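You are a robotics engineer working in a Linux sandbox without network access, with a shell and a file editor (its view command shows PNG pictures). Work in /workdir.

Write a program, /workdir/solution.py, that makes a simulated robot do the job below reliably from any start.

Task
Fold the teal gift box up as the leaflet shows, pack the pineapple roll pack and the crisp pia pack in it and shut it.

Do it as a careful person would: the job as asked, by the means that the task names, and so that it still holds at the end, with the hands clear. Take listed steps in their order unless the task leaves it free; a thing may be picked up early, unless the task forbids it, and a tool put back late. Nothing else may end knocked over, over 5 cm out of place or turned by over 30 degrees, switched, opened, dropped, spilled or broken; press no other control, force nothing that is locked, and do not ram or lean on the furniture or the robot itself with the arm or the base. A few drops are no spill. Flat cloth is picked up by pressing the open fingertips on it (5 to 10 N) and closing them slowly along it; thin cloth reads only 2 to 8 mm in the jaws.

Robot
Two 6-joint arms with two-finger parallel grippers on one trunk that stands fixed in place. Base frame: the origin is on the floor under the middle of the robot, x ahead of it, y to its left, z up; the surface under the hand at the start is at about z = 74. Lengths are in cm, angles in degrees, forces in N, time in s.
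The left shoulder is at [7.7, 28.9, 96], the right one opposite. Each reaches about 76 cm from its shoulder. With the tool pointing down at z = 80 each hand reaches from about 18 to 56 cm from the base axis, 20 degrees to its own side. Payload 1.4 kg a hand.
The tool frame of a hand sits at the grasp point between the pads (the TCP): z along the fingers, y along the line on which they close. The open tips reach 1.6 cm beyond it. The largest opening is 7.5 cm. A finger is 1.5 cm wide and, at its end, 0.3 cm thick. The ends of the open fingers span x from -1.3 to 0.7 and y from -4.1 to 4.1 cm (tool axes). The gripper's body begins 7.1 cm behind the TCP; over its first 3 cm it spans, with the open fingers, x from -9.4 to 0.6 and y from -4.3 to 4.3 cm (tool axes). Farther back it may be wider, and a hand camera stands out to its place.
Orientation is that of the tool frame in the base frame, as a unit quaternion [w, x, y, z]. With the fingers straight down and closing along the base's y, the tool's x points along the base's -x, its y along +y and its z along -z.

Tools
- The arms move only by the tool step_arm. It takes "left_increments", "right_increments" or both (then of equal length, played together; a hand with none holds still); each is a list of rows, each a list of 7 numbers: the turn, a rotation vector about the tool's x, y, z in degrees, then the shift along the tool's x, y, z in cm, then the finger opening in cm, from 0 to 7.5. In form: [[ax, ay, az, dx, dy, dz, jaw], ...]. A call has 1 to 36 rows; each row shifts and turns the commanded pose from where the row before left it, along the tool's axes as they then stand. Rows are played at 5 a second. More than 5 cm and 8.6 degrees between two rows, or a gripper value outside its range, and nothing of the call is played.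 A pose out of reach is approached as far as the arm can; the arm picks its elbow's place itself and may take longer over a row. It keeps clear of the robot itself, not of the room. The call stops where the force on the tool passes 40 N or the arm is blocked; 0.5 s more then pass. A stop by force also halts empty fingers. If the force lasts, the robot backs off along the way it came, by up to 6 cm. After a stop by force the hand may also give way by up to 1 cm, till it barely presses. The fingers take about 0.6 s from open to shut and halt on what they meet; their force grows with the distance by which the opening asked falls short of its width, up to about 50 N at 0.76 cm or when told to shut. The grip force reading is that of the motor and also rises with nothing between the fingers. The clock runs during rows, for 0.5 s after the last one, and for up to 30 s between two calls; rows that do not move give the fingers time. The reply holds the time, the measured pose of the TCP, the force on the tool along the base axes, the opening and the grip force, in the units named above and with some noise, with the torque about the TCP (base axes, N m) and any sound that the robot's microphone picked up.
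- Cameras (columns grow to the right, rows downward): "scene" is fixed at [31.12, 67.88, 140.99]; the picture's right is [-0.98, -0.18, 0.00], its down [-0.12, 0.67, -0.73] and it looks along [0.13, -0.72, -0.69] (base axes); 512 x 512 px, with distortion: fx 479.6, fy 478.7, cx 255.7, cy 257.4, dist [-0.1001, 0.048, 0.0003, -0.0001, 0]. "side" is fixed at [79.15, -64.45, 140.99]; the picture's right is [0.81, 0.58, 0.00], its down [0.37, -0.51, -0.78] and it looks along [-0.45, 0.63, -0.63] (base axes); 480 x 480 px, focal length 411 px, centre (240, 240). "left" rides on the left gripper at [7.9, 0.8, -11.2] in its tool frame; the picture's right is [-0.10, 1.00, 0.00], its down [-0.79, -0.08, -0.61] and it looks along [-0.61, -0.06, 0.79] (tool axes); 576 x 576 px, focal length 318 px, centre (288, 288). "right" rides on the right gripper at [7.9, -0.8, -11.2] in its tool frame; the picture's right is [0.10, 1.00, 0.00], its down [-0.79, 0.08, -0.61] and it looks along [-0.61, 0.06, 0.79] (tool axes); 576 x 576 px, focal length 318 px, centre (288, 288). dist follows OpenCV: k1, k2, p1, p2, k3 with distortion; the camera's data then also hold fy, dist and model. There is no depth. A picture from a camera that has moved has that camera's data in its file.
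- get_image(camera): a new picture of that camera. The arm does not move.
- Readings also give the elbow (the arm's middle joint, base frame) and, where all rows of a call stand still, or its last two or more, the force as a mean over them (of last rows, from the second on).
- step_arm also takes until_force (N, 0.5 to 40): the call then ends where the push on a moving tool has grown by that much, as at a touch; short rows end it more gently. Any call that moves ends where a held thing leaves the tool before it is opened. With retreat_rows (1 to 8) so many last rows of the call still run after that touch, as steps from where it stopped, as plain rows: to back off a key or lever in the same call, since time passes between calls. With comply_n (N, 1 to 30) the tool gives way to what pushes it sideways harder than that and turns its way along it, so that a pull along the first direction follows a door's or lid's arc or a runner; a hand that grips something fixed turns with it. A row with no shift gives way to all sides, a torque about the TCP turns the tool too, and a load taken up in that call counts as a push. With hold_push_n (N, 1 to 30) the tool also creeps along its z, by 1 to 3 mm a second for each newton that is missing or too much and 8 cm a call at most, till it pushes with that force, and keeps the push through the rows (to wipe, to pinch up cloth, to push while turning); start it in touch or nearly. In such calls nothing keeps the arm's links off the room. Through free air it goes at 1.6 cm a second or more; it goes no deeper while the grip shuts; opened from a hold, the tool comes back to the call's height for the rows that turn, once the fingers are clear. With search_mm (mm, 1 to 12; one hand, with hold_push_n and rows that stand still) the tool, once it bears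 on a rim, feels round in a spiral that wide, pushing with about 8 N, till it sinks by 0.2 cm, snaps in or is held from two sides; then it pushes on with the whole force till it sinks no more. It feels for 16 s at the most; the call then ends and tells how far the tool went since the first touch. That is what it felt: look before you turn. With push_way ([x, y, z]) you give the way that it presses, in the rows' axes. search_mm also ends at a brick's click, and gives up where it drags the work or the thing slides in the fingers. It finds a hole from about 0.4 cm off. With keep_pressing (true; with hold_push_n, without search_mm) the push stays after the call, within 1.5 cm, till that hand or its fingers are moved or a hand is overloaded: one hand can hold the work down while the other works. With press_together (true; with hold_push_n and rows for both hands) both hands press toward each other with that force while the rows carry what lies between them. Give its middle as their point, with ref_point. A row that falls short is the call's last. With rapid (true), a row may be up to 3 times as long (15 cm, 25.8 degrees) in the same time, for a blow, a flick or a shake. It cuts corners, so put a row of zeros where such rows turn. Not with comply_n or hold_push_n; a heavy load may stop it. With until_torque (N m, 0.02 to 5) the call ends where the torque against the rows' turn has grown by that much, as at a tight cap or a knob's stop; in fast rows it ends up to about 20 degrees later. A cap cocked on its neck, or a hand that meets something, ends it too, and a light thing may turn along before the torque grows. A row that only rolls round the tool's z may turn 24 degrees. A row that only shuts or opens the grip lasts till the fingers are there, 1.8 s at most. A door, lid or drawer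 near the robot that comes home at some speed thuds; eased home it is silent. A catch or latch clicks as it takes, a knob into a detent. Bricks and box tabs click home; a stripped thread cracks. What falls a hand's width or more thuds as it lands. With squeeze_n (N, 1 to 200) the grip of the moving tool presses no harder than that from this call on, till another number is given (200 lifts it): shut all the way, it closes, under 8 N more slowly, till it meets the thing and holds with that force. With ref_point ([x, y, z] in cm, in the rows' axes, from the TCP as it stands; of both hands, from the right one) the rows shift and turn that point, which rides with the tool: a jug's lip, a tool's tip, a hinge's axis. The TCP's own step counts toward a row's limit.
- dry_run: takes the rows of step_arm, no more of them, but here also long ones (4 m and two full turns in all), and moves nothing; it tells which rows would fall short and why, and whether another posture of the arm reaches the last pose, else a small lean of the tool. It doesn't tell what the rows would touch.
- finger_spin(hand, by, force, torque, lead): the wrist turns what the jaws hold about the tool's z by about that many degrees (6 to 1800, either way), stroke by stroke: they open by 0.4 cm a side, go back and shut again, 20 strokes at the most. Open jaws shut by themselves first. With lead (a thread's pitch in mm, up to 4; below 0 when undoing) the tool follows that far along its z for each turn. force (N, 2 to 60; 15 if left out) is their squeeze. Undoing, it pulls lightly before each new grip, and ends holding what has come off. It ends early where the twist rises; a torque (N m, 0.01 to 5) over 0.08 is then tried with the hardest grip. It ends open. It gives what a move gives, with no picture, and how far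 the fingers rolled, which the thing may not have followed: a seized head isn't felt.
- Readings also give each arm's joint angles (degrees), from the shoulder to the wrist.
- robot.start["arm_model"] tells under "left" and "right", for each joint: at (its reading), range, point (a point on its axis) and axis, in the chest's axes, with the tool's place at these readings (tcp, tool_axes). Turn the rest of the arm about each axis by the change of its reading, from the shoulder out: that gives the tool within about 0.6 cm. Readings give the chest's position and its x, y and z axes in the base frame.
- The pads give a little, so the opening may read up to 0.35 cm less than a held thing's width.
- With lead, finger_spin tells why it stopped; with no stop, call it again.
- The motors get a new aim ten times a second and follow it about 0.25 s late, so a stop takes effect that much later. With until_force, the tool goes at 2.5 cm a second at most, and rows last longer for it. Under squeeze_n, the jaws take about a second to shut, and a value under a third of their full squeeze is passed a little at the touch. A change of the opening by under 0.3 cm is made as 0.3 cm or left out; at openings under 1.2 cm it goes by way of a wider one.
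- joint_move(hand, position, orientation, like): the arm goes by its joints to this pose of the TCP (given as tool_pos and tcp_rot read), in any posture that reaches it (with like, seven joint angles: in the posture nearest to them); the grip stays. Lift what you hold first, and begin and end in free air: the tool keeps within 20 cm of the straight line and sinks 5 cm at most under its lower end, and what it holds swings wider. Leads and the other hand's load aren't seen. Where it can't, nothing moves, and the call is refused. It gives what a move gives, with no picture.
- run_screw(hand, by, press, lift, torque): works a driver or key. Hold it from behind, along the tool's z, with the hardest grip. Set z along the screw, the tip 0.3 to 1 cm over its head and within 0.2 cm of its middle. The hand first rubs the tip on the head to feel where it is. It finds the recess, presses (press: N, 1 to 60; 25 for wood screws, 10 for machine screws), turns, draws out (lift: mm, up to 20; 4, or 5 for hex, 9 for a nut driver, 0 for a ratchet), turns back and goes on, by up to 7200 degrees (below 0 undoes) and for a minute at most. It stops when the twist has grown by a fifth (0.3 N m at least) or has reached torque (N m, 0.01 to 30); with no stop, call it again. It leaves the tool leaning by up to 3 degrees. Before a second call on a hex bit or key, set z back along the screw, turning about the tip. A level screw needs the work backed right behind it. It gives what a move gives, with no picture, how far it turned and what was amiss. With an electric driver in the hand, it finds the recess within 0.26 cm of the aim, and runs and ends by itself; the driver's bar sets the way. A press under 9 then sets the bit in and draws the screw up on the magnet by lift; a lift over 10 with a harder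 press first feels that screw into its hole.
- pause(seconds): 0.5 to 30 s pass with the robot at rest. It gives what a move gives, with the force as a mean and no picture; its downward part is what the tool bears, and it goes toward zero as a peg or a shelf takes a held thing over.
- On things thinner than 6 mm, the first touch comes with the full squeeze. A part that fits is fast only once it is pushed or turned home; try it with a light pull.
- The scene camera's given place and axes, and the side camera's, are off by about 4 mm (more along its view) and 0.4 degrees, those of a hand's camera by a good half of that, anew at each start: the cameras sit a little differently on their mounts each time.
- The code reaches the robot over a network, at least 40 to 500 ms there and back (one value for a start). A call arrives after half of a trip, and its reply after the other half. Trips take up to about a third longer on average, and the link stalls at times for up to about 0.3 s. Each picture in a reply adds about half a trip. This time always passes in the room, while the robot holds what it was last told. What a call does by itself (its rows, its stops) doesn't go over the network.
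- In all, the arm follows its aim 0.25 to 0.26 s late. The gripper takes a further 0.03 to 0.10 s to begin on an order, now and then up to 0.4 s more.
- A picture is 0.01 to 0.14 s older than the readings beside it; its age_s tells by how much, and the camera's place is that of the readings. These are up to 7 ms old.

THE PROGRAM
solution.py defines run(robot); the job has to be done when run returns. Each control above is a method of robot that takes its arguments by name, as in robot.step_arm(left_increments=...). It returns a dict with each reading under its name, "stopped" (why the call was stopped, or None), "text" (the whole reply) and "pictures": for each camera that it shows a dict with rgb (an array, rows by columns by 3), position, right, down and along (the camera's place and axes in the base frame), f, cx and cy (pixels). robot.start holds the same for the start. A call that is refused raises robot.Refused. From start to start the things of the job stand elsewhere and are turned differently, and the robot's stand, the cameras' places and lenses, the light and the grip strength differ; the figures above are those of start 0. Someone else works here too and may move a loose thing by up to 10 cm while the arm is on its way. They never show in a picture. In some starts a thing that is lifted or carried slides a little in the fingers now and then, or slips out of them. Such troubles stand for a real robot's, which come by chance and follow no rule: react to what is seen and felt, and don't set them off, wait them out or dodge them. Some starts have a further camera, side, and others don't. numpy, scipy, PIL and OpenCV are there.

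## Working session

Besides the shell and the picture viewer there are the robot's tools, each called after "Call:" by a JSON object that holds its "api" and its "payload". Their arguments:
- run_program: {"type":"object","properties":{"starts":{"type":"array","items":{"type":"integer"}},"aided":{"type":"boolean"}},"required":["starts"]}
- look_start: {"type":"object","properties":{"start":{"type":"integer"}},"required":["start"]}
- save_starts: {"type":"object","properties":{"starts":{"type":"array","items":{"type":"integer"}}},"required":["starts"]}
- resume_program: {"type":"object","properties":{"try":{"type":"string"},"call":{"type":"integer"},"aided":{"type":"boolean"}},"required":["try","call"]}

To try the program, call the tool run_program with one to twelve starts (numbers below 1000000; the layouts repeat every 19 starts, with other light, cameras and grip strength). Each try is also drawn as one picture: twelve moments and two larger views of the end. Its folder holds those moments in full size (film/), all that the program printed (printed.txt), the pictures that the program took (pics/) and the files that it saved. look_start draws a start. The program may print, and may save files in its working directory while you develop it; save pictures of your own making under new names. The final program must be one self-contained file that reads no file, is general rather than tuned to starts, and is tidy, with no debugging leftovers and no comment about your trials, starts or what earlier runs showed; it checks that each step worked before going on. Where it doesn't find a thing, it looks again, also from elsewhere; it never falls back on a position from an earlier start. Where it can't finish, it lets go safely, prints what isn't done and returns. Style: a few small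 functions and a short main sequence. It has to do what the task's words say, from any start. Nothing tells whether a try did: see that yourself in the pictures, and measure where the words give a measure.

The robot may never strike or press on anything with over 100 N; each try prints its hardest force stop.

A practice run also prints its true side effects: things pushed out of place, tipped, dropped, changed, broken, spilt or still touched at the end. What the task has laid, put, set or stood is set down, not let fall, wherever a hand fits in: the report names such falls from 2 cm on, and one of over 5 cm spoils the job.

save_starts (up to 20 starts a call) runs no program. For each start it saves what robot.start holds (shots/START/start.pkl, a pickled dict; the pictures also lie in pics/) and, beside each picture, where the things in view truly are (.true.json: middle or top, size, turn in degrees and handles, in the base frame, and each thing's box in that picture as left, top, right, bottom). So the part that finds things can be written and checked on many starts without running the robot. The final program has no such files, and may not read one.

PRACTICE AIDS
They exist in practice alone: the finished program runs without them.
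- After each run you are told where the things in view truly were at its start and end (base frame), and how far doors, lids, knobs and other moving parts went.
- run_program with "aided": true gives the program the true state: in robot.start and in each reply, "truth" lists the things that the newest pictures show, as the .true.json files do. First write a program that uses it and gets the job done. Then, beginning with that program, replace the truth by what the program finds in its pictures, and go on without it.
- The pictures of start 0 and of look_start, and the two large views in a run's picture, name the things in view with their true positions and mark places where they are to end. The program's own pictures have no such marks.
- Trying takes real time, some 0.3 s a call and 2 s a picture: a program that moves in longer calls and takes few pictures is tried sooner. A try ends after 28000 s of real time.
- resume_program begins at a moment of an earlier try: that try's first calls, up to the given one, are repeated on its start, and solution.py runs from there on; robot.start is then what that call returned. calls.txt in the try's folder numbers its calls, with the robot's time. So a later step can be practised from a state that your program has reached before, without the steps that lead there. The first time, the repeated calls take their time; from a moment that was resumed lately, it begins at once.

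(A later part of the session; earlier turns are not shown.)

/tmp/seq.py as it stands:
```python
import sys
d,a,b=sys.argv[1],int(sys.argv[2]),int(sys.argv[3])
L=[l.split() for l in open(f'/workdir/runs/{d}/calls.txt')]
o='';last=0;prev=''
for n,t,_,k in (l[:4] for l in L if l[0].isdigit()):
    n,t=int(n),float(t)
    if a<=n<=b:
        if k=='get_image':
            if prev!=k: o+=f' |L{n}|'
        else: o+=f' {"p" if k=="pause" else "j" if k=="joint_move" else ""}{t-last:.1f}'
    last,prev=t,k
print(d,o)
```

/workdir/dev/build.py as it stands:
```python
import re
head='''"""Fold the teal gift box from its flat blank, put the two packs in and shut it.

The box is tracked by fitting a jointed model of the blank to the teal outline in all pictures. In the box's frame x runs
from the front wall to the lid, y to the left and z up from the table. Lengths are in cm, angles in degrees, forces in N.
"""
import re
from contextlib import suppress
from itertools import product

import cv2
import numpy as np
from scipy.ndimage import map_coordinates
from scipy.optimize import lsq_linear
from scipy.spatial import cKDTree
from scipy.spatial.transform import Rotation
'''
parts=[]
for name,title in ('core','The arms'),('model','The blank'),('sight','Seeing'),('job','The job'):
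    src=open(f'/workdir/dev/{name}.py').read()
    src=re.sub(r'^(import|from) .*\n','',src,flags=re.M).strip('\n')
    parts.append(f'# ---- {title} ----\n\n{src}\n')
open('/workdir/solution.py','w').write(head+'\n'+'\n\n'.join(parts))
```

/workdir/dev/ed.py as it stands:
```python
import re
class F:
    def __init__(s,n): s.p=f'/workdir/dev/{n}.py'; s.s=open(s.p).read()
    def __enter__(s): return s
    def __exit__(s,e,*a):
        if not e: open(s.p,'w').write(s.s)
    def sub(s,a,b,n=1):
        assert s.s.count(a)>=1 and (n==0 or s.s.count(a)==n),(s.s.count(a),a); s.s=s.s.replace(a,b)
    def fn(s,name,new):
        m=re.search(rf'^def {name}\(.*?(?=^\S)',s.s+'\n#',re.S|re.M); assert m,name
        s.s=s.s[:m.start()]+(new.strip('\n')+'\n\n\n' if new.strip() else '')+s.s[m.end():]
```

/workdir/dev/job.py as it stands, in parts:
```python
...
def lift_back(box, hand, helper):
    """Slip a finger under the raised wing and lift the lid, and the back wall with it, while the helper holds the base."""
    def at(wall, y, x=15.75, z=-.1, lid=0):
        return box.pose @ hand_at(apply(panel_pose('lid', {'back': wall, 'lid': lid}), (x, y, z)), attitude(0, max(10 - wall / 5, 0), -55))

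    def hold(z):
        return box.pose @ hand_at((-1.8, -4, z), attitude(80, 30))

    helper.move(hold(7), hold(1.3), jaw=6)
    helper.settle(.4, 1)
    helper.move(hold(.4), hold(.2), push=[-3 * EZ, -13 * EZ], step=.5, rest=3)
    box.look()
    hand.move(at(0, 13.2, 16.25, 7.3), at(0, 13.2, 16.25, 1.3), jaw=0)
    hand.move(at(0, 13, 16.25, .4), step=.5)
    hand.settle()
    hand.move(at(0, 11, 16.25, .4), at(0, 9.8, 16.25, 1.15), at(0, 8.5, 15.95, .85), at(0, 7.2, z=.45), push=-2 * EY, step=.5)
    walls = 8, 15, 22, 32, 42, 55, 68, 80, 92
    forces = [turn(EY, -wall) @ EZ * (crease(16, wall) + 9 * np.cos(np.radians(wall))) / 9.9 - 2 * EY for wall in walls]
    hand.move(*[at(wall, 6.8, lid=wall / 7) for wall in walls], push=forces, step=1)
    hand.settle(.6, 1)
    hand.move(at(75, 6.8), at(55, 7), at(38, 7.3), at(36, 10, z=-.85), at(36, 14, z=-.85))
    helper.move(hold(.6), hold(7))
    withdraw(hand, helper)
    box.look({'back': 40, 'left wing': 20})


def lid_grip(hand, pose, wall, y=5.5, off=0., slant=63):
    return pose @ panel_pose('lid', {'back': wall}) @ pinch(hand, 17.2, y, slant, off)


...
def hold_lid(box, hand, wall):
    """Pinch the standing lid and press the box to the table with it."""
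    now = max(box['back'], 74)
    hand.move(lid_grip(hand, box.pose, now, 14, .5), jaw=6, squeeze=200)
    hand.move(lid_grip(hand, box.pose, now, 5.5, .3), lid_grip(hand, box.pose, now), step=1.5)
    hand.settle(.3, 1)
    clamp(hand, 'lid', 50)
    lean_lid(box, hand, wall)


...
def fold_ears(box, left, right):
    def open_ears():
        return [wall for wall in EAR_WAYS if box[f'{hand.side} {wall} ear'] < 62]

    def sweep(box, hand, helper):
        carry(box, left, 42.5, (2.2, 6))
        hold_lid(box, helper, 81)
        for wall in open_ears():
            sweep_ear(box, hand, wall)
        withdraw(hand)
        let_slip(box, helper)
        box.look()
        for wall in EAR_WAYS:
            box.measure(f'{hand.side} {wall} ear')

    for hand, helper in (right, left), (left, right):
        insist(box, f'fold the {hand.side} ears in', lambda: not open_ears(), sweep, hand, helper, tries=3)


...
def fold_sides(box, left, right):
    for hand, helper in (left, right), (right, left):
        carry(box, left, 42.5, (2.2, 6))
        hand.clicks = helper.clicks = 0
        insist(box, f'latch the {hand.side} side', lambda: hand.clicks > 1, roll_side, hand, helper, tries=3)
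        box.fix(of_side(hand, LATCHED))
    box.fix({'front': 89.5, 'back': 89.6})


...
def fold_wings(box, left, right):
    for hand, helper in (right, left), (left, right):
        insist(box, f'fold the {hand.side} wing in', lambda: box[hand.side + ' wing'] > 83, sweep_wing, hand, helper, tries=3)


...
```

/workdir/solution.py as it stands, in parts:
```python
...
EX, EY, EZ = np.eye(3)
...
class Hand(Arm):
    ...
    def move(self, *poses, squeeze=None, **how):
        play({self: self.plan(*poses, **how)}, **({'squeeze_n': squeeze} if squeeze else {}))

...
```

View /tmp/a.png

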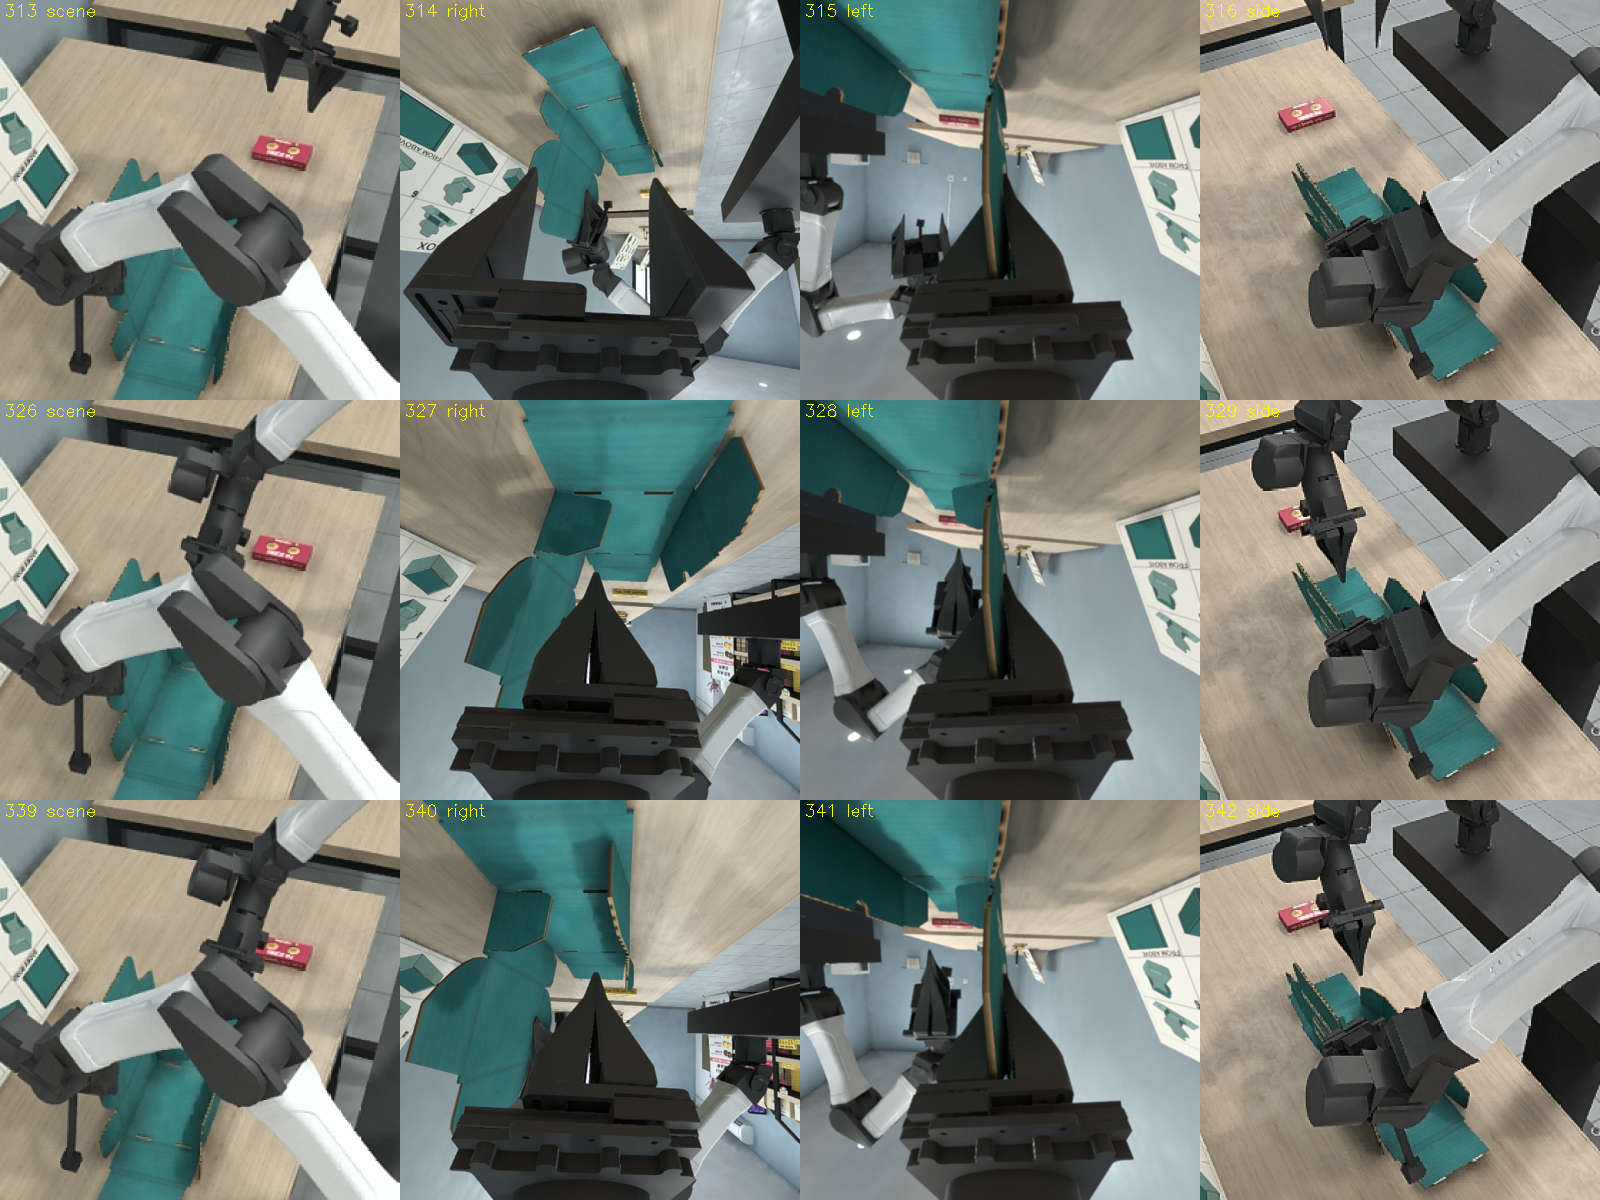

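Call:
{"api": "resume_program", "payload": {"try": "165_start151", "call": 489}}

```text
start 151: the program ran to its end; ended at 749 s after 5 calls; force stops 0; side effects: gift mailer left dust is still touched; picture: runs/166_start151/film.png
truly, at the start (base frame, cm): teal gift box middle [28.0, 8.9, 74.1], turned -68.0 degrees; pineapple roll pack middle [30.9, 32.3, 74.9], turned 137.0 degrees; teal gift box inside top [28.4, 9.1, 74.3], turned -68.0 degrees; crisp pia pack middle [21.2, -30.7, 74.9], turned 106.0 degrees; teal gift box right inner wall middle [34.9, -7.8, 74.1], turned to 0.0 degrees (shut 90.0, open 0.0); teal gift box right wall top middle [33.6, -4.7, 74.1], turned to 0.0 degrees (shut 90.0, open 0.0); teal gift box right outer wall middle [32.4, -1.6, 74.1], turned to -0.0 degrees (shut 90.0, open 0.0); teal gift box right front ear middle [23.9, -4.2, 74.1], turned to -0.0 degrees (shut 90.0, open 0.0); teal gift box right back ear middle [40.2, 2.5, 74.1], turned to 0.0 degrees (shut 90.0, open 0.0); teal gift box left back ear middle [32.1, 22.1, 74.1], turned to 0.0 degrees (shut 90.0, open 0.0); teal gift box front wall middle [19.8, 5.5, 74.1], turned to 0.0 degrees (shut 90.0, open 0.0); teal gift box left wall top middle [22.4, 22.6, 74.1], turned to 0.0 degrees (shut 90.0, open 0.0); teal gift box left outer wall middle [23.7, 19.5, 74.1], turned to -0.0 degrees (shut 90.0, open 0.0); teal gift box left inner wall middle [21.1, 25.7, 74.1], turned to 0.0 degrees (shut 90.0, open 0.0); teal gift box left lid wing middle [40.9, 24.5, 74.1], turned to 0.0 degrees (shut 90.0, open 0.0); teal gift box back wall middle [36.3, 12.3, 74.1], turned to -0.0 degrees (shut 90.0, open 0.0)
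truly, at the end (base frame, cm): teal gift box middle [42.4, 0.7, 74.2], turned -86.0 degrees; pineapple roll pack middle [37.7, 39.8, 74.9], turned -180.0 degrees; teal gift box inside top [42.8, 0.7, 74.3], turned -86.0 degrees; crisp pia pack middle [38.6, -40.0, 74.9], turned -180.0 degrees; teal gift box left lid wing middle [46.9, 10.3, 86.1], turned to 16.6 degrees (shut 90.0, open 0.0); teal gift box lid middle [48.2, 1.0, 86.0], turned to 2.8 degrees (shut 90.0, open 0.0); teal gift box left wall top middle [41.8, 8.7, 80.3], turned to 83.3 degrees (shut 90.0, open 0.0); teal gift box tuck flap middle [47.9, 1.0, 94.4], turned to -1.1 degrees (shut 90.0, open 0.0); teal gift box left inner wall middle [41.9, 8.3, 77.4], turned to 96.0 degrees (shut 90.0, open 0.0); teal gift box back wall middle [48.3, 1.1, 77.2], turned to 89.0 degrees (shut 90.0, open 0.0); teal gift box left outer wall middle [41.8, 9.0, 77.3], turned to 89.6 degrees (shut 90.0, open 0.0); teal gift box right lid wing middle [48.8, -8.4, 86.1], turned to -0.5 degrees (shut 90.0, open 0.0); teal gift box front wall middle [36.4, 0.3, 77.2], turned to 88.0 degrees (shut 90.0, open 0.0); teal gift box right back ear middle [46.2, -7.3, 77.1], turned to 85.0 degrees (shut 90.0, open 0.0); teal gift box right front ear middle [39.5, -7.7, 77.2], turned to 86.4 degrees (shut 90.0, open 0.0); teal gift box right outer wall middle [43.1, -10.7, 74.2], turned to 0.4 degrees (shut 90.0, open 0.0)
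truly, parts that move: teal gift box right inner wall turns from 90 (shut) to 0 (open) degrees: 0 at the start, 0 to 38.6 on the way, 14.3 at the end; teal gift box right wall top turns from 90 (shut) to 0 (open) degrees: 0 at the start, 0 to 9.4 on the way, 1.1 at the end; teal gift box right outer wall turns from 90 (shut) to 0 (open) degrees: -0 at the start, -0.1 to 2.8 on the way, 0.4 at the end; teal gift box right front ear turns from 90 (shut) to 0 (open) degrees: -0 at the start, -26.2 to 155.2 on the way, 86.4 at the end; teal gift box right back ear turns from 90 (shut) to 0 (open) degrees: 0 at the start, -22.8 to 155.4 on the way, 85 at the end; teal gift box left back ear turns from 90 (shut) to 0 (open) degrees: 0 at the start, -25.1 to 162.7 on the way, 89.5 at the end; teal gift box front wall turns from 90 (shut) to 0 (open) degrees: 0 at the start, 0 to 146.9 on the way, 88 at the end; teal gift box left wall top turns from 90 (shut) to 0 (open) degrees: 0 at the start, 0 to 98.3 on the way, 83.3 at the end
clock: 746.3
left_tool_pos: [48.28, 7.43, 87.22]
left_tcp_rot: [0.394, 0.581, 0.61, -0.368]
left_contact_force: [-2.4, 0.8, 0.9]
left_mean force: [-3.45, 0.92, 1.04]
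left_wrist_torque: [-0.05, 0.04, -0.05]
left_width: 3.17
left_gripper_force: 50.5
left_joint angles: [12.7, 35.0, 0.0, 100.0, 14.2, 29.2, -56.1]
left_elbow: [22.7, 26.2, 117.61]
right_tool_pos: [33.92, -25.29, 98.67]
right_tcp_rot: [0.245, -0.502, 0.811, 0.173]
right_contact_force: [2.3, 0.6, 0.6]
right_mean force: [2.4, 0.2, 1.62]
right_wrist_torque: [0.01, -0.04, 0.02]
right_width: 7.5
right_gripper_force: 0.0
right_joint angles: [-1.9, -6.9, 0.0, 111.2, 61.6, 57.8, -61.3]
right_elbow: [4.79, -30.0, 122.2]
left joints allow a turn about the tool's z of: [60.0, -180.0]
chest position: [-0.02, -0.0, 96.0]
chest axes: [[1.0, 0.0, 0.0], [0.0, 1.0, 0.0], [0.0, 0.0, 1.0]]
3.17 49.7 7.5 0.0
```

```bash
cd /workdir && cp dev/merged_165.py solution.py
```

```text
(no output)
```

```bash
cd /workdir && ls runs/166_start151/pics | grep png; python3 -c "
import cv2,numpy as np,glob
F=sorted(glob.glob('/workdir/runs/166_start151/pics/*.png'))[-4:]
I={f.split('_')[-1][:-4]:cv2.imread(f) for f in F}
r=lambda im:cv2.resize(im,(560,560),interpolation=cv2.INTER_CUBIC)
cv2.imwrite('/tmp/a.png',np.hstack([r(I['left']),r(I['right'][150:400,150:400]),r(I['side'][110:290,140:320])]))"; grep -h "clamp:" runs/1[3-6]*/log.txt | awk '{for(i=1;i<=NF;i++) if($i=="w") {split($(i+1),a,"/"); printf "%s %.1f\n",$3,a[1]}}' | sort | uniq -c
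```

```text
541_scene.png
542_right.png
543_left.png
544_side.png
     84 hold_lid>clamp:60 0.2
     77 hold_lid>clamp:67 0.2
      2 hold_tuck>clamp:60 0.0
     60 hold_tuck>clamp:60 0.2
     81 hold_tuck>clamp:67 0.2
     55 slide>clamp:60 0.2
      4 slide>clamp:60 0.3
     49 slide>clamp:67 0.2
      1 slide>clamp:67 0.3
     41 twist_wall>clamp:60 0.2
     38 twist_wall>clamp:67 0.2
      1 twist_wall>clamp:67 0.3
```

View /tmp/a.png

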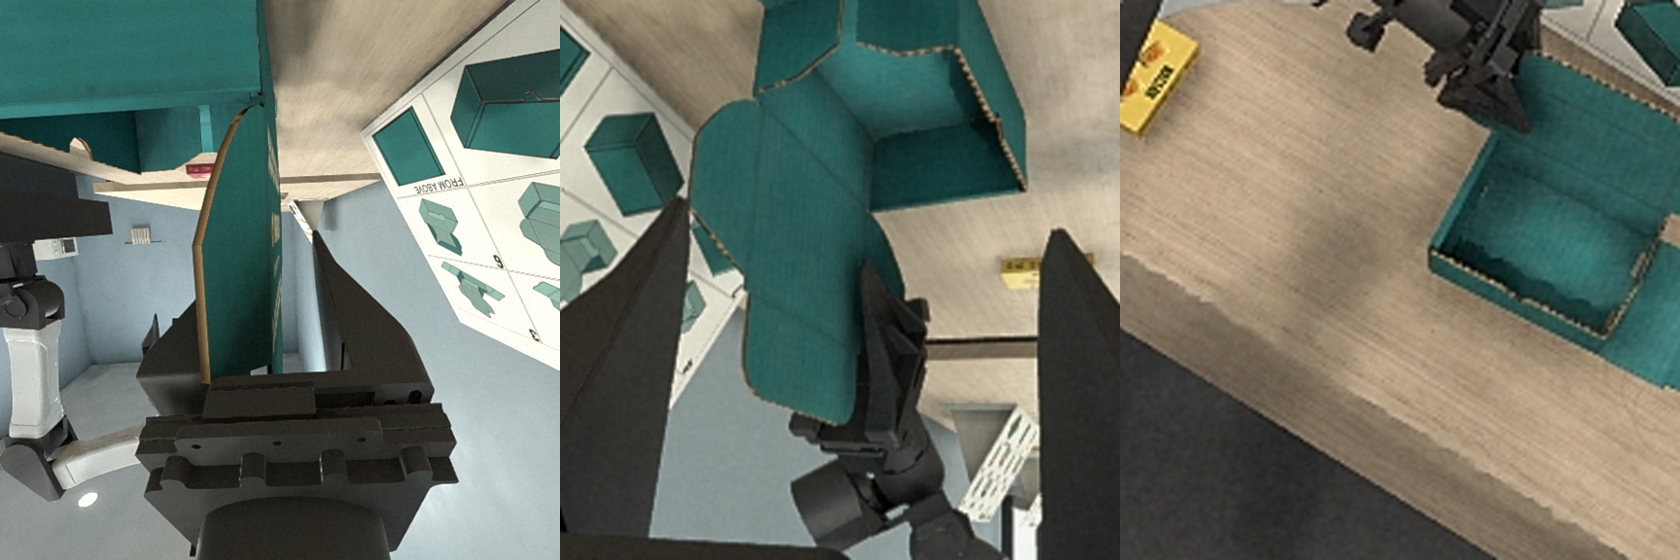

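```bash
cd /workdir && grep -h Trouble runs/{142,143,154,155,165}_*/printed.txt | cut -c1-110 | sort | uniq -c; grep -h "lift_back:" runs/1[45]*/log.txt | grep " R at" | awk '{print $3}' | sort | uniq -c; for f in $(ls runs/1[345]*/log.txt); do grep "lift_back:" $f | grep " R at" | sed -n 2,3p | cut -c1-150; done | tail -32; python3 /tmp/seq.py 165_start158 110 200
```

```text
      1 Trouble while trying to fold the left ears in: the lid is not between the fingers
      1 Trouble while trying to fold the right ears in: the lid is not between the fingers
      1 Trouble while trying to latch the right side: the lid is not between the fingers
      3 Trouble while trying to lift the back wall: stopped in row 4 (right hand): the force on the tool passed its li
      1 Trouble while trying to lift the front flap: stopped in row 1 (left hand): the force on the tool passed its li
      1 Trouble while trying to lift the front flap: stopped in row 14 (right hand): the force on the tool passed its 
      4 Trouble while trying to put the crisp pia pack in: the crisp pia pack has slipped out of the fingers
     16 Trouble while trying to put the pineapple roll pack in: the pineapple roll pack has slipped out of the fingers
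      3 Trouble while trying to shut the lid: the lid or its tuck flap has not followed the fingers
      5 Trouble while trying to shut the lid: the tuck flap has slipped from the finger
     16 lift>lift_back:267
     14 lift>lift_back:268
     16 lift>lift_back:269
      4 lift>lift_back:270
      4 lift>lift_back:271
      4 lift>lift_back:272
     15 lift>lift_back:280
      4 lift>lift_back:283
  134 174.9 lift>lift_back:268 R at [-1.4 -3.8  1.4] err [0.4 0.2 0.1] w 6.01/0.1 F [-1.  1. -3.] gap 1.9
  135 177.2 lift>lift_back:269 R at [-2.2 -4.5  0.3] err [-0.4 -0.5  0.1] w 6.01/0.2 F [-2. -2. 24.] gap 6.7
  171 212.9 lift>lift_back:268 R at [-1.5 -3.9  1.4] err [0.3 0.1 0.1] w 5.98/0.1 F [-1. -2.  2.] gap 0.9
  172 215.1 lift>lift_back:269 R at [-2.  -4.5  0.2] err [-0.2 -0.5  0. ] w 5.98/0.0 F [-1. -1. 21.] gap 6.7
  131 150.5 lift>lift_back:268 R at [-1.4 -3.6  1.5] err [0.4 0.4 0.2] w 5.98/0.1 F [-2. -2.  1.] gap 0.6
  132 152.7 lift>lift_back:269 R at [-2.1 -4.5  0.2] err [-0.3 -0.5 -0. ] w 5.98/0.1 F [-4. -2. 21.] gap 5.7
  163 181.0 lift>lift_back:268 R at [-1.2 -3.8  1.5] err [0.6 0.1 0.2] w 6.00/0.1 F [-3. -1.  2.] gap 0.8
  164 183.2 lift>lift_back:269 R at [-1.8 -4.5  0.1] err [-0.1 -0.5 -0.1] w 5.98/0.0 F [-1. -1. 18.] gap 5.7
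  157 202.9 lift>lift_back:268 R at [-1.2 -3.9  1.6] err [0.6 0.1 0.3] w 6.00/0.0 F [-3. -2.  2.] gap 0.9
  158 205.2 lift>lift_back:269 R at [-2.  -4.4  0.2] err [-0.2 -0.4  0. ] w 6.00/0.1 F [ 0. -0. 18.] gap 6.8
  149 152.1 lift>lift_back:268 R at [-1.4 -3.8  1.5] err [0.4 0.2 0.2] w 5.99/0.1 F [-3. -1.  1.] gap 0.9
  150 154.2 lift>lift_back:269 R at [-1.8 -4.6  0.3] err [-0.1 -0.6  0.1] w 5.99/0.1 F [-2. -4. 24.] gap 5.2
  114 135.1 lift>lift_back:268 R at [-1.7 -3.8  1.4] err [0.2 0.2 0.1] w 5.98/0.1 F [ 0. -0.  2.] gap 0.7
  115 137.4 lift>lift_back:269 R at [-2.3 -4.4  0.3] err [-0.5 -0.3  0.1] w 5.98/0.0 F [-3. -1. 20.] gap 6.4
  141 179.3 lift>lift_back:268 R at [-1.5 -3.6  1.5] err [0.3 0.4 0.2] w 6.00/0.2 F [-1.  0. -2.] gap 1.8
  142 181.6 lift>lift_back:269 R at [-2.  -4.2  0.3] err [-0.2 -0.2  0.1] w 6.00/0.0 F [-2. -2. 23.] gap 6.0
  125 174.2 lift>lift_back:268 R at [-1.4 -3.6  1.5] err [0.4 0.4 0.2] w 5.99/0.0 F [-2. -1.  2.] gap 0.5
  126 176.6 lift>lift_back:269 R at [-1.9 -4.5  0.2] err [-0.1 -0.5 -0. ] w 5.99/0.1 F [ 1. -3. 22.] gap 5.8
  145 170.3 lift>lift_back:268 R at [-1.3 -3.8  1.5] err [0.5 0.2 0.2] w 6.00/0.1 F [-2. -3.  2.] gap 0.8
  146 172.6 lift>lift_back:269 R at [-2.3 -4.5  0.1] err [-0.5 -0.5 -0.1] w 6.00/0.0 F [ 0. -1. 18.] gap 6.5
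  152 211.3 lift>lift_back:269 R at [-1.9 -4.6  0.2] err [-0.1 -0.6 -0. ] w 5.97/0.1 F [-3. -2. 20.] gap 5.6
  165 235.6 lift>lift_back:280 R at [-1.1 -4.1  7.2] err [ 0.7 -0.1  0.2] w 5.98/0.1 F [-1.  0. -2.] gap 1.0
  119 178.3 lift>lift_back:268 R at [-1.5 -4.   1.3] err [ 0.3 -0.1 -0. ] w 6.01/0.0 F [ 2.  3. -1.] gap 0.7
  120 180.8 lift>lift_back:269 R at [-2.  -4.9  0.2] err [-0.3 -0.8 -0. ] w 6.01/0.1 F [-2. -2. 20.] gap 5.6
  188 275.7 lift>lift_back:271 R at [-1.2 -3.8  1.6] err [0.6 0.2 0.3] w 5.98/0.0 F [-3. -2.  2.] gap 0.7
  189 278.1 lift>lift_back:272 R at [-2.1 -4.3  0.2] err [-0.3 -0.4 -0. ] w 5.98/0.0 F [-1. -0. 22.] gap 6.1
  145 178.6 lift>lift_back:271 R at [-1.5 -3.9  1.4] err [0.3 0.1 0.1] w 6.01/0.1 F [ 1. -0. -2.] gap 2.0
  146 180.9 lift>lift_back:272 R at [-2.2 -4.3  0.4] err [-0.4 -0.3  0.2] w 5.97/0.0 F [ 1. -3. 21.] gap 6.6
  130 171.5 lift>lift_back:271 R at [-1.4 -3.6  1.5] err [0.4 0.3 0.2] w 5.99/0.1 F [-2. -0.  2.] gap 0.8
  131 173.8 lift>lift_back:272 R at [-2.1 -4.5  0.2] err [-0.3 -0.5  0. ] w 5.99/0.1 F [-2. -2. 22.] gap 6.0
  168 186.9 lift>lift_back:271 R at [-1.3 -4.   1.4] err [0.5 0.  0.1] w 5.95/0.1 F [-1.  1. -2.] gap 1.9
  169 189.0 lift>lift_back:272 R at [-1.9 -4.6  0.1] err [-0.1 -0.6 -0.1] w 5.95/0.3 F [-1. -3. 20.] gap 5.6
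165_start158  2.2 |L111| 1.8 2.6 2.0 3.9 2.8 |L120| 3.9 3.3 3.4 |L127| 3.4 1.1 1.3 1.3 1.4 1.4 1.4 1.3 1.4 1.4 1.9 2.8 |L143| 3.7 |L148| 1.8 0.9 1.1 1.0 2.5 2.5 3.4 3.4 |L160| 4.2 3.0 0.9 1.3 0.8 1.3 1.7 1.7 1.4 1.6 2.5 |L175| 2.0 3.0 2.1 |L182| 4.2 1.2 1.0 3.4 5.2 1.0 2.4 1.8 4.2 |L195| 3.1 2.2
```

```bash
cd /workdir && cat > /tmp/e.py <<'EOF'
import sys; sys.path.insert(0,'/workdir/dev')
from ed import *
with F('job') as f:
    f.sub('''    helper.move(hold(.4), hold(.2), push=[-3 * EZ, -13 * EZ], step=.5, rest=3)
''','''    helper.move(hold(0), push=-3 * EZ, step=.3)
    helper.move(hold(.2), push=-13 * EZ, rest=3)
''')
    f.sub('''def lid_grip(hand, pose, wall, y=5.5,''','''def lid_grip(hand, pose, wall, y=5.8,''')
    f.sub('''lid_grip(hand, box.pose, now, 5.5, .3)''','''lid_grip(hand, box.pose, now, off=.3)''')
    f.sub('''sweep, hand, helper, tries=3)''','''sweep, hand, helper)''')
    f.sub('''roll_side, hand, helper, tries=3)''','''roll_side, hand, helper)''')
    f.sub('''sweep_wing, hand, helper, tries=3)''','''sweep_wing, hand, helper)''')
EOF
dev/py /tmp/e.py; grep -n "lid_grip\|tries=" dev/job.py | cut -c1-170; dev/py dev/build.py && cp dev/job.py dev/job_167.py && cp solution.py dev/merged_167.py; diff dev/merged_165.py solution.py | grep -c '^>'
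```

```text
83:def insist(box, task, done, action, *hands, tries=4):
239:    insist(box, f'lift the {flap} flap', lambda: box.height(flap) > least, lever, hand, tries=6)
259:           shift_blank, left, right, tries=6)
289:def lid_grip(hand, pose, wall, y=5.8, off=0., slant=63):
296:        return hand_at(apply(lid_grip(hand, pose, wall, *where), TIP), lid_grip(hand, pose, max(wall, 60), slant=58 if x > 40 else 66)[:3, :3])
376:    hand.move(moved(lid_grip(hand, box.pose, wall), z=-.1), push=-5 * EZ, step=.5)
384:    hand.move(lid_grip(hand, box.pose, now, 14, .5), jaw=6, squeeze=200)
385:    hand.move(lid_grip(hand, box.pose, now, off=.3), lid_grip(hand, box.pose, now), step=1.5)
479:        insist(box, 'push the front wall upright', lambda: box['front'] > 83, nudge_front, hand, tries=2)
7
```

Call:
{"api": "run_program", "payload": {"starts": [160,161,162,163,164,165,166,167,168,169,170,171]}}

```text
start 160: the program ran to its end; ended at 1028 s after 721 calls; force stops 0; side effects: none; picture: runs/167_start160/film.png
truly, at the start (base frame, cm): teal gift box middle [27.5, -6.9, 74.1], turned -68.0 degrees; pineapple roll pack middle [29.7, 28.3, 74.9], turned -104.0 degrees; teal gift box inside top [27.9, -6.7, 74.3], turned -68.0 degrees; crisp pia pack middle [49.8, -31.2, 74.9], turned -146.0 degrees; teal gift box left wall top middle [21.9, 6.8, 74.1], turned to 0.0 degrees (shut 90.0, open 0.0); teal gift box left inner wall middle [20.7, 9.9, 74.1], turned to 0.0 degrees (shut 90.0, open 0.0); teal gift box left outer wall middle [23.2, 3.7, 74.1], turned to -0.0 degrees (shut 90.0, open 0.0); teal gift box left back ear middle [31.7, 6.3, 74.1], turned to 0.0 degrees (shut 90.0, open 0.0); teal gift box left front ear middle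 [15.4, -0.4, 74.1], turned to -0.0 degrees (shut 90.0, open 0.0); teal gift box left lid wing middle [40.5, 8.6, 74.1], turned to 0.0 degrees (shut 90.0, open 0.0); teal gift box back wall middle [35.8, -3.5, 74.1], turned to -0.0 degrees (shut 90.0, open 0.0); teal gift box lid middle [44.0, -0.2, 74.1], turned to -0.0 degrees (shut 90.0, open 0.0); teal gift box front wall middle [19.3, -10.3, 74.1], turned to 0.0 degrees (shut 90.0, open 0.0); teal gift box tuck flap middle [51.8, 3.0, 74.1], turned to -0.0 degrees (shut 90.0, open 0.0); teal gift box right back ear middle [39.7, -13.4, 74.1], turned to 0.0 degrees (shut 90.0, open 0.0); teal gift box right inner wall middle [34.3, -23.7, 74.1], turned to 0.0 degrees (shut 90.0, open 0.0)
truly, at the end (base frame, cm): teal gift box right wall top middle [41.7, -7.8, 80.3], turned to 87.8 degrees (shut 90.0, open 0.0); teal gift box left wall top middle [44.7, 8.0, 80.3], turned to 87.2 degrees (shut 90.0, open 0.0); teal gift box right outer wall middle [41.6, -8.1, 77.2], turned to 89.5 degrees (shut 90.0, open 0.0); teal gift box right inner wall middle [41.7, -7.4, 77.3], turned to 91.6 degrees (shut 90.0, open 0.0); teal gift box right lid wing middle [41.9, -6.8, 77.8], turned to 95.0 degrees (shut 90.0, open 0.0); teal gift box left outer wall middle [44.8, 8.3, 77.2], turned to 89.6 degrees (shut 90.0, open 0.0); teal gift box left lid wing middle [44.6, 7.0, 77.8], turned to 93.6 degrees (shut 90.0, open 0.0); teal gift box left inner wall middle [44.6, 7.6, 77.3], turned to 92.1 degrees (shut 90.0, open 0.0); teal gift box front wall middle [37.4, 1.2, 77.2], turned to 89.2 degrees (shut 90.0, open 0.0); teal gift box tuck flap middle [37.7, 1.2, 77.1], turned to 88.5 degrees (shut 90.0, open 0.0); teal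 gift box lid middle [43.2, 0.1, 80.0], turned to 91.1 degrees (shut 90.0, open 0.0); teal gift box back wall middle [48.9, -1.0, 77.2], turned to 91.2 degrees (shut 90.0, open 0.0); gift box leaflet middle [70.8, -7.3, 87.3], turned -89.0 degrees
truly, parts that move: teal gift box left wall top turns from 90 (shut) to 0 (open) degrees: 0 at the start, 0 to 98.8 on the way, 87.2 at the end; teal gift box left inner wall turns from 90 (shut) to 0 (open) degrees: 0 at the start, 0 to 97 on the way, 92.1 at the end; teal gift box left outer wall turns from 90 (shut) to 0 (open) degrees: -0 at the start, -0.1 to 90.4 on the way, 89.6 at the end; teal gift box left back ear turns from 90 (shut) to 0 (open) degrees: 0 at the start, -25.5 to 158.5 on the way, 89.5 at the end; teal gift box left front ear turns from 90 (shut) to 0 (open) degrees: -0 at the start, -26 to 156 on the way, 89.5 at the end; teal gift box left lid wing turns from 90 (shut) to 0 (open) degrees: 0 at the start, 0 to 172 on the way, 93.6 at the end; teal gift box back wall turns from 90 (shut) to 0 (open) degrees: -0 at the start, -0 to 146.8 on the way, 91.2 at the end; teal gift box lid turns from 90 (shut) to 0 (open) degrees: -0 at the start, -2.4 to 91.1 on the way, 91.1 at the end
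The box is folded, packed and shut.

start 161: the program ran to its end; ended at 1103 s after 733 calls; force stops 0; side effects: none; picture: runs/167_start161/film.png
truly, at the start (base frame, cm): teal gift box middle [33.3, 14.0, 74.1], turned -105.0 degrees; pineapple roll pack middle [38.6, 42.9, 74.9], turned -148.0 degrees; teal gift box inside top [33.7, 13.8, 74.3], turned -105.0 degrees; crisp pia pack middle [37.7, -31.3, 74.9], turned 93.0 degrees; teal gift box left wall top middle [37.2, 28.2, 74.1], turned to 0.0 degrees (shut 90.0, open 0.0); teal gift box left outer wall middle [36.3, 25.0, 74.1], turned to -0.0 degrees (shut 90.0, open 0.0); teal gift box left inner wall middle [38.0, 31.4, 74.1], turned to 0.0 degrees (shut 90.0, open 0.0); teal gift box left back ear middle [44.6, 21.9, 74.1], turned to 0.0 degrees (shut 90.0, open 0.0); teal gift box left front ear middle [27.6, 26.5, 74.1], turned to -0.0 degrees (shut 90.0, open 0.0); teal gift box back wall middle [42.0, 11.6, 74.1], turned to -0.0 degrees (shut 90.0, open 0.0); teal gift box front wall middle [24.7, 16.3, 74.1], turned to 0.0 degrees (shut 90.0, open 0.0); teal gift box left lid wing middle [53.0, 18.4, 74.1], turned to 0.0 degrees (shut 90.0, open 0.0); teal gift box lid middle [50.4, 9.3, 74.1], turned to -0.0 degrees (shut 90.0, open 0.0); teal gift box right outer wall middle [30.3, 2.9, 74.1], turned to -0.0 degrees (shut 90.0, open 0.0); teal gift box right back ear middle [39.1, 1.4, 74.1], turned to 0.0 degrees (shut 90.0, open 0.0); teal gift box right front ear middle [22.0, 6.0, 74.1], turned to -0.0 degrees (shut 90.0, open 0.0)
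truly, at the end (base frame, cm): teal gift box right wall top middle [43.0, -8.2, 80.3], turned to 87.6 degrees (shut 90.0, open 0.0); teal gift box left wall top middle [42.4, 7.8, 80.3], turned to 87.0 degrees (shut 90.0, open 0.0); teal gift box right outer wall middle [43.0, -8.5, 77.2], turned to 89.5 degrees (shut 90.0, open 0.0); teal gift box left outer wall middle [42.3, 8.2, 77.2], turned to 89.6 degrees (shut 90.0, open 0.0); teal gift box right lid wing middle [43.0, -7.2, 77.8], turned to 93.6 degrees (shut 90.0, open 0.0); teal gift box right inner wall middle [43.0, -7.8, 77.3], turned to 91.7 degrees (shut 90.0, open 0.0); teal gift box left inner wall middle [42.4, 7.4, 77.3], turned to 92.3 degrees (shut 90.0, open 0.0); teal gift box left lid wing middle [42.4, 6.8, 77.8], turned to 94.2 degrees (shut 90.0, open 0.0); teal gift box lid middle [42.7, -0.2, 80.0], turned to 91.0 degrees (shut 90.0, open 0.0); teal gift box front wall middle [36.8, -0.4, 77.2], turned to 89.2 degrees (shut 90.0, open 0.0); teal gift box back wall middle [48.5, 0.1, 77.2], turned to 91.2 degrees (shut 90.0, open 0.0)
truly, parts that move: teal gift box left wall top turns from 90 (shut) to 0 (open) degrees: 0 at the start, 0 to 98.4 on the way, 87 at the end; teal gift box left outer wall turns from 90 (shut) to 0 (open) degrees: -0 at the start, -0.1 to 90.4 on the way, 89.6 at the end; teal gift box left inner wall turns from 90 (shut) to 0 (open) degrees: 0 at the start, 0 to 109.5 on the way, 92.3 at the end; teal gift box left back ear turns from 90 (shut) to 0 (open) degrees: 0 at the start, -25.3 to 158.9 on the way, 89.5 at the end; teal gift box left front ear turns from 90 (shut) to 0 (open) degrees: -0 at the start, -26.3 to 154.7 on the way, 89.5 at the end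; teal gift box back wall turns from 90 (shut) to 0 (open) degrees: -0 at the start, -0 to 146.7 on the way, 91.2 at the end; teal gift box front wall turns from 90 (shut) to 0 (open) degrees: 0 at the start, 0 to 147.4 on the way, 89.2 at the end; teal gift box left lid wing turns from 90 (shut) to 0 (open) degrees: 0 at the start, 0 to 172 on the way, 94.2 at the end
The box is folded, packed and shut.

start 162: the program ran to its end; ended at 1063 s after 742 calls; force stops 0; side effects: none; picture: runs/167_start162/film.png
truly, at the start (base frame, cm): teal gift box middle [32.6, 8.4, 74.1], turned -96.0 degrees; pineapple roll pack middle [23.6, 42.4, 74.9], turned 67.0 degrees; teal gift box inside top [33.0, 8.3, 74.3], turned -96.0 degrees; crisp pia pack middle [40.2, -23.1, 74.9], turned -176.0 degrees; teal gift box right wall top middle [31.0, -6.3, 74.1], turned to 0.0 degrees (shut 90.0, open 0.0); teal gift box right outer wall middle [31.4, -3.0, 74.1], turned to -0.0 degrees (shut 90.0, open 0.0); teal gift box right front ear middle [22.7, -1.2, 74.1], turned to -0.0 degrees (shut 90.0, open 0.0); teal gift box right inner wall middle [30.6, -9.6, 74.1], turned to 0.0 degrees (shut 90.0, open 0.0); teal gift box left inner wall middle [34.6, 26.4, 74.1], turned to 0.0 degrees (shut 90.0, open 0.0); teal gift box left wall top middle [34.2, 23.1, 74.1], turned to 0.0 degrees (shut 90.0, open 0.0); teal gift box left front ear middle [25.0, 19.9, 74.1], turned to -0.0 degrees (shut 90.0, open 0.0); teal gift box left outer wall middle [33.9, 19.7, 74.1], turned to -0.0 degrees (shut 90.0, open 0.0); teal gift box right back ear middle [40.2, -3.2, 74.1], turned to 0.0 degrees (shut 90.0, open 0.0); teal gift box front wall middle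 [23.8, 9.3, 74.1], turned to 0.0 degrees (shut 90.0, open 0.0); teal gift box left back ear middle [42.6, 17.9, 74.1], turned to 0.0 degrees (shut 90.0, open 0.0); teal gift box back wall middle [41.5, 7.4, 74.1], turned to -0.0 degrees (shut 90.0, open 0.0)
truly, at the end (base frame, cm): teal gift box right wall top middle [44.8, -8.4, 80.3], turned to 85.7 degrees (shut 90.0, open 0.0); teal gift box left wall top middle [44.1, 7.6, 80.3], turned to 84.6 degrees (shut 90.0, open 0.0); teal gift box right outer wall middle [44.8, -8.8, 77.2], turned to 89.6 degrees (shut 90.0, open 0.0); teal gift box left outer wall middle [44.1, 7.9, 77.2], turned to 89.6 degrees (shut 90.0, open 0.0); teal gift box right inner wall middle [44.7, -8.0, 77.3], turned to 93.6 degrees (shut 90.0, open 0.0); teal gift box right lid wing middle [44.7, -7.4, 77.8], turned to 95.7 degrees (shut 90.0, open 0.0); teal gift box left inner wall middle [44.1, 7.2, 77.3], turned to 94.7 degrees (shut 90.0, open 0.0); teal gift box lid middle [44.5, -0.4, 80.0], turned to 91.0 degrees (shut 90.0, open 0.0); teal gift box front wall middle [38.5, -0.7, 77.2], turned to 89.2 degrees (shut 90.0, open 0.0); teal gift box back wall middle [50.3, -0.2, 77.2], turned to 91.2 degrees (shut 90.0, open 0.0); gift box leaflet middle [71.9, 10.0, 87.3], turned -90.0 degrees
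truly, parts that move: teal gift box right wall top turns from 90 (shut) to 0 (open) degrees: 0 at the start, 0 to 99 on the way, 85.7 at the end; teal gift box right outer wall turns from 90 (shut) to 0 (open) degrees: -0 at the start, -0.1 to 90.4 on the way, 89.6 at the end; teal gift box right front ear turns from 90 (shut) to 0 (open) degrees: -0 at the start, -25.6 to 156.7 on the way, 89.5 at the end; teal gift box right inner wall turns from 90 (shut) to 0 (open) degrees: 0 at the start, 0 to 107.4 on the way, 93.6 at the end; teal gift box left inner wall turns from 90 (shut) to 0 (open) degrees: 0 at the start, 0 to 109.7 on the way, 94.7 at the end; teal gift box left wall top turns from 90 (shut) to 0 (open) degrees: 0 at the start, 0 to 98.3 on the way, 84.6 at the end; teal gift box left front ear turns from 90 (shut) to 0 (open) degrees: -0 at the start, -25.4 to 156.8 on the way, 89.5 at the end; teal gift box left outer wall turns from 90 (shut) to 0 (open) degrees: -0 at the start, -0.1 to 90.4 on the way, 89.6 at the end
Trouble while trying to put the pineapple roll pack in: the pineapple roll pack has slipped out of the fingers
The box is folded, packed and shut.

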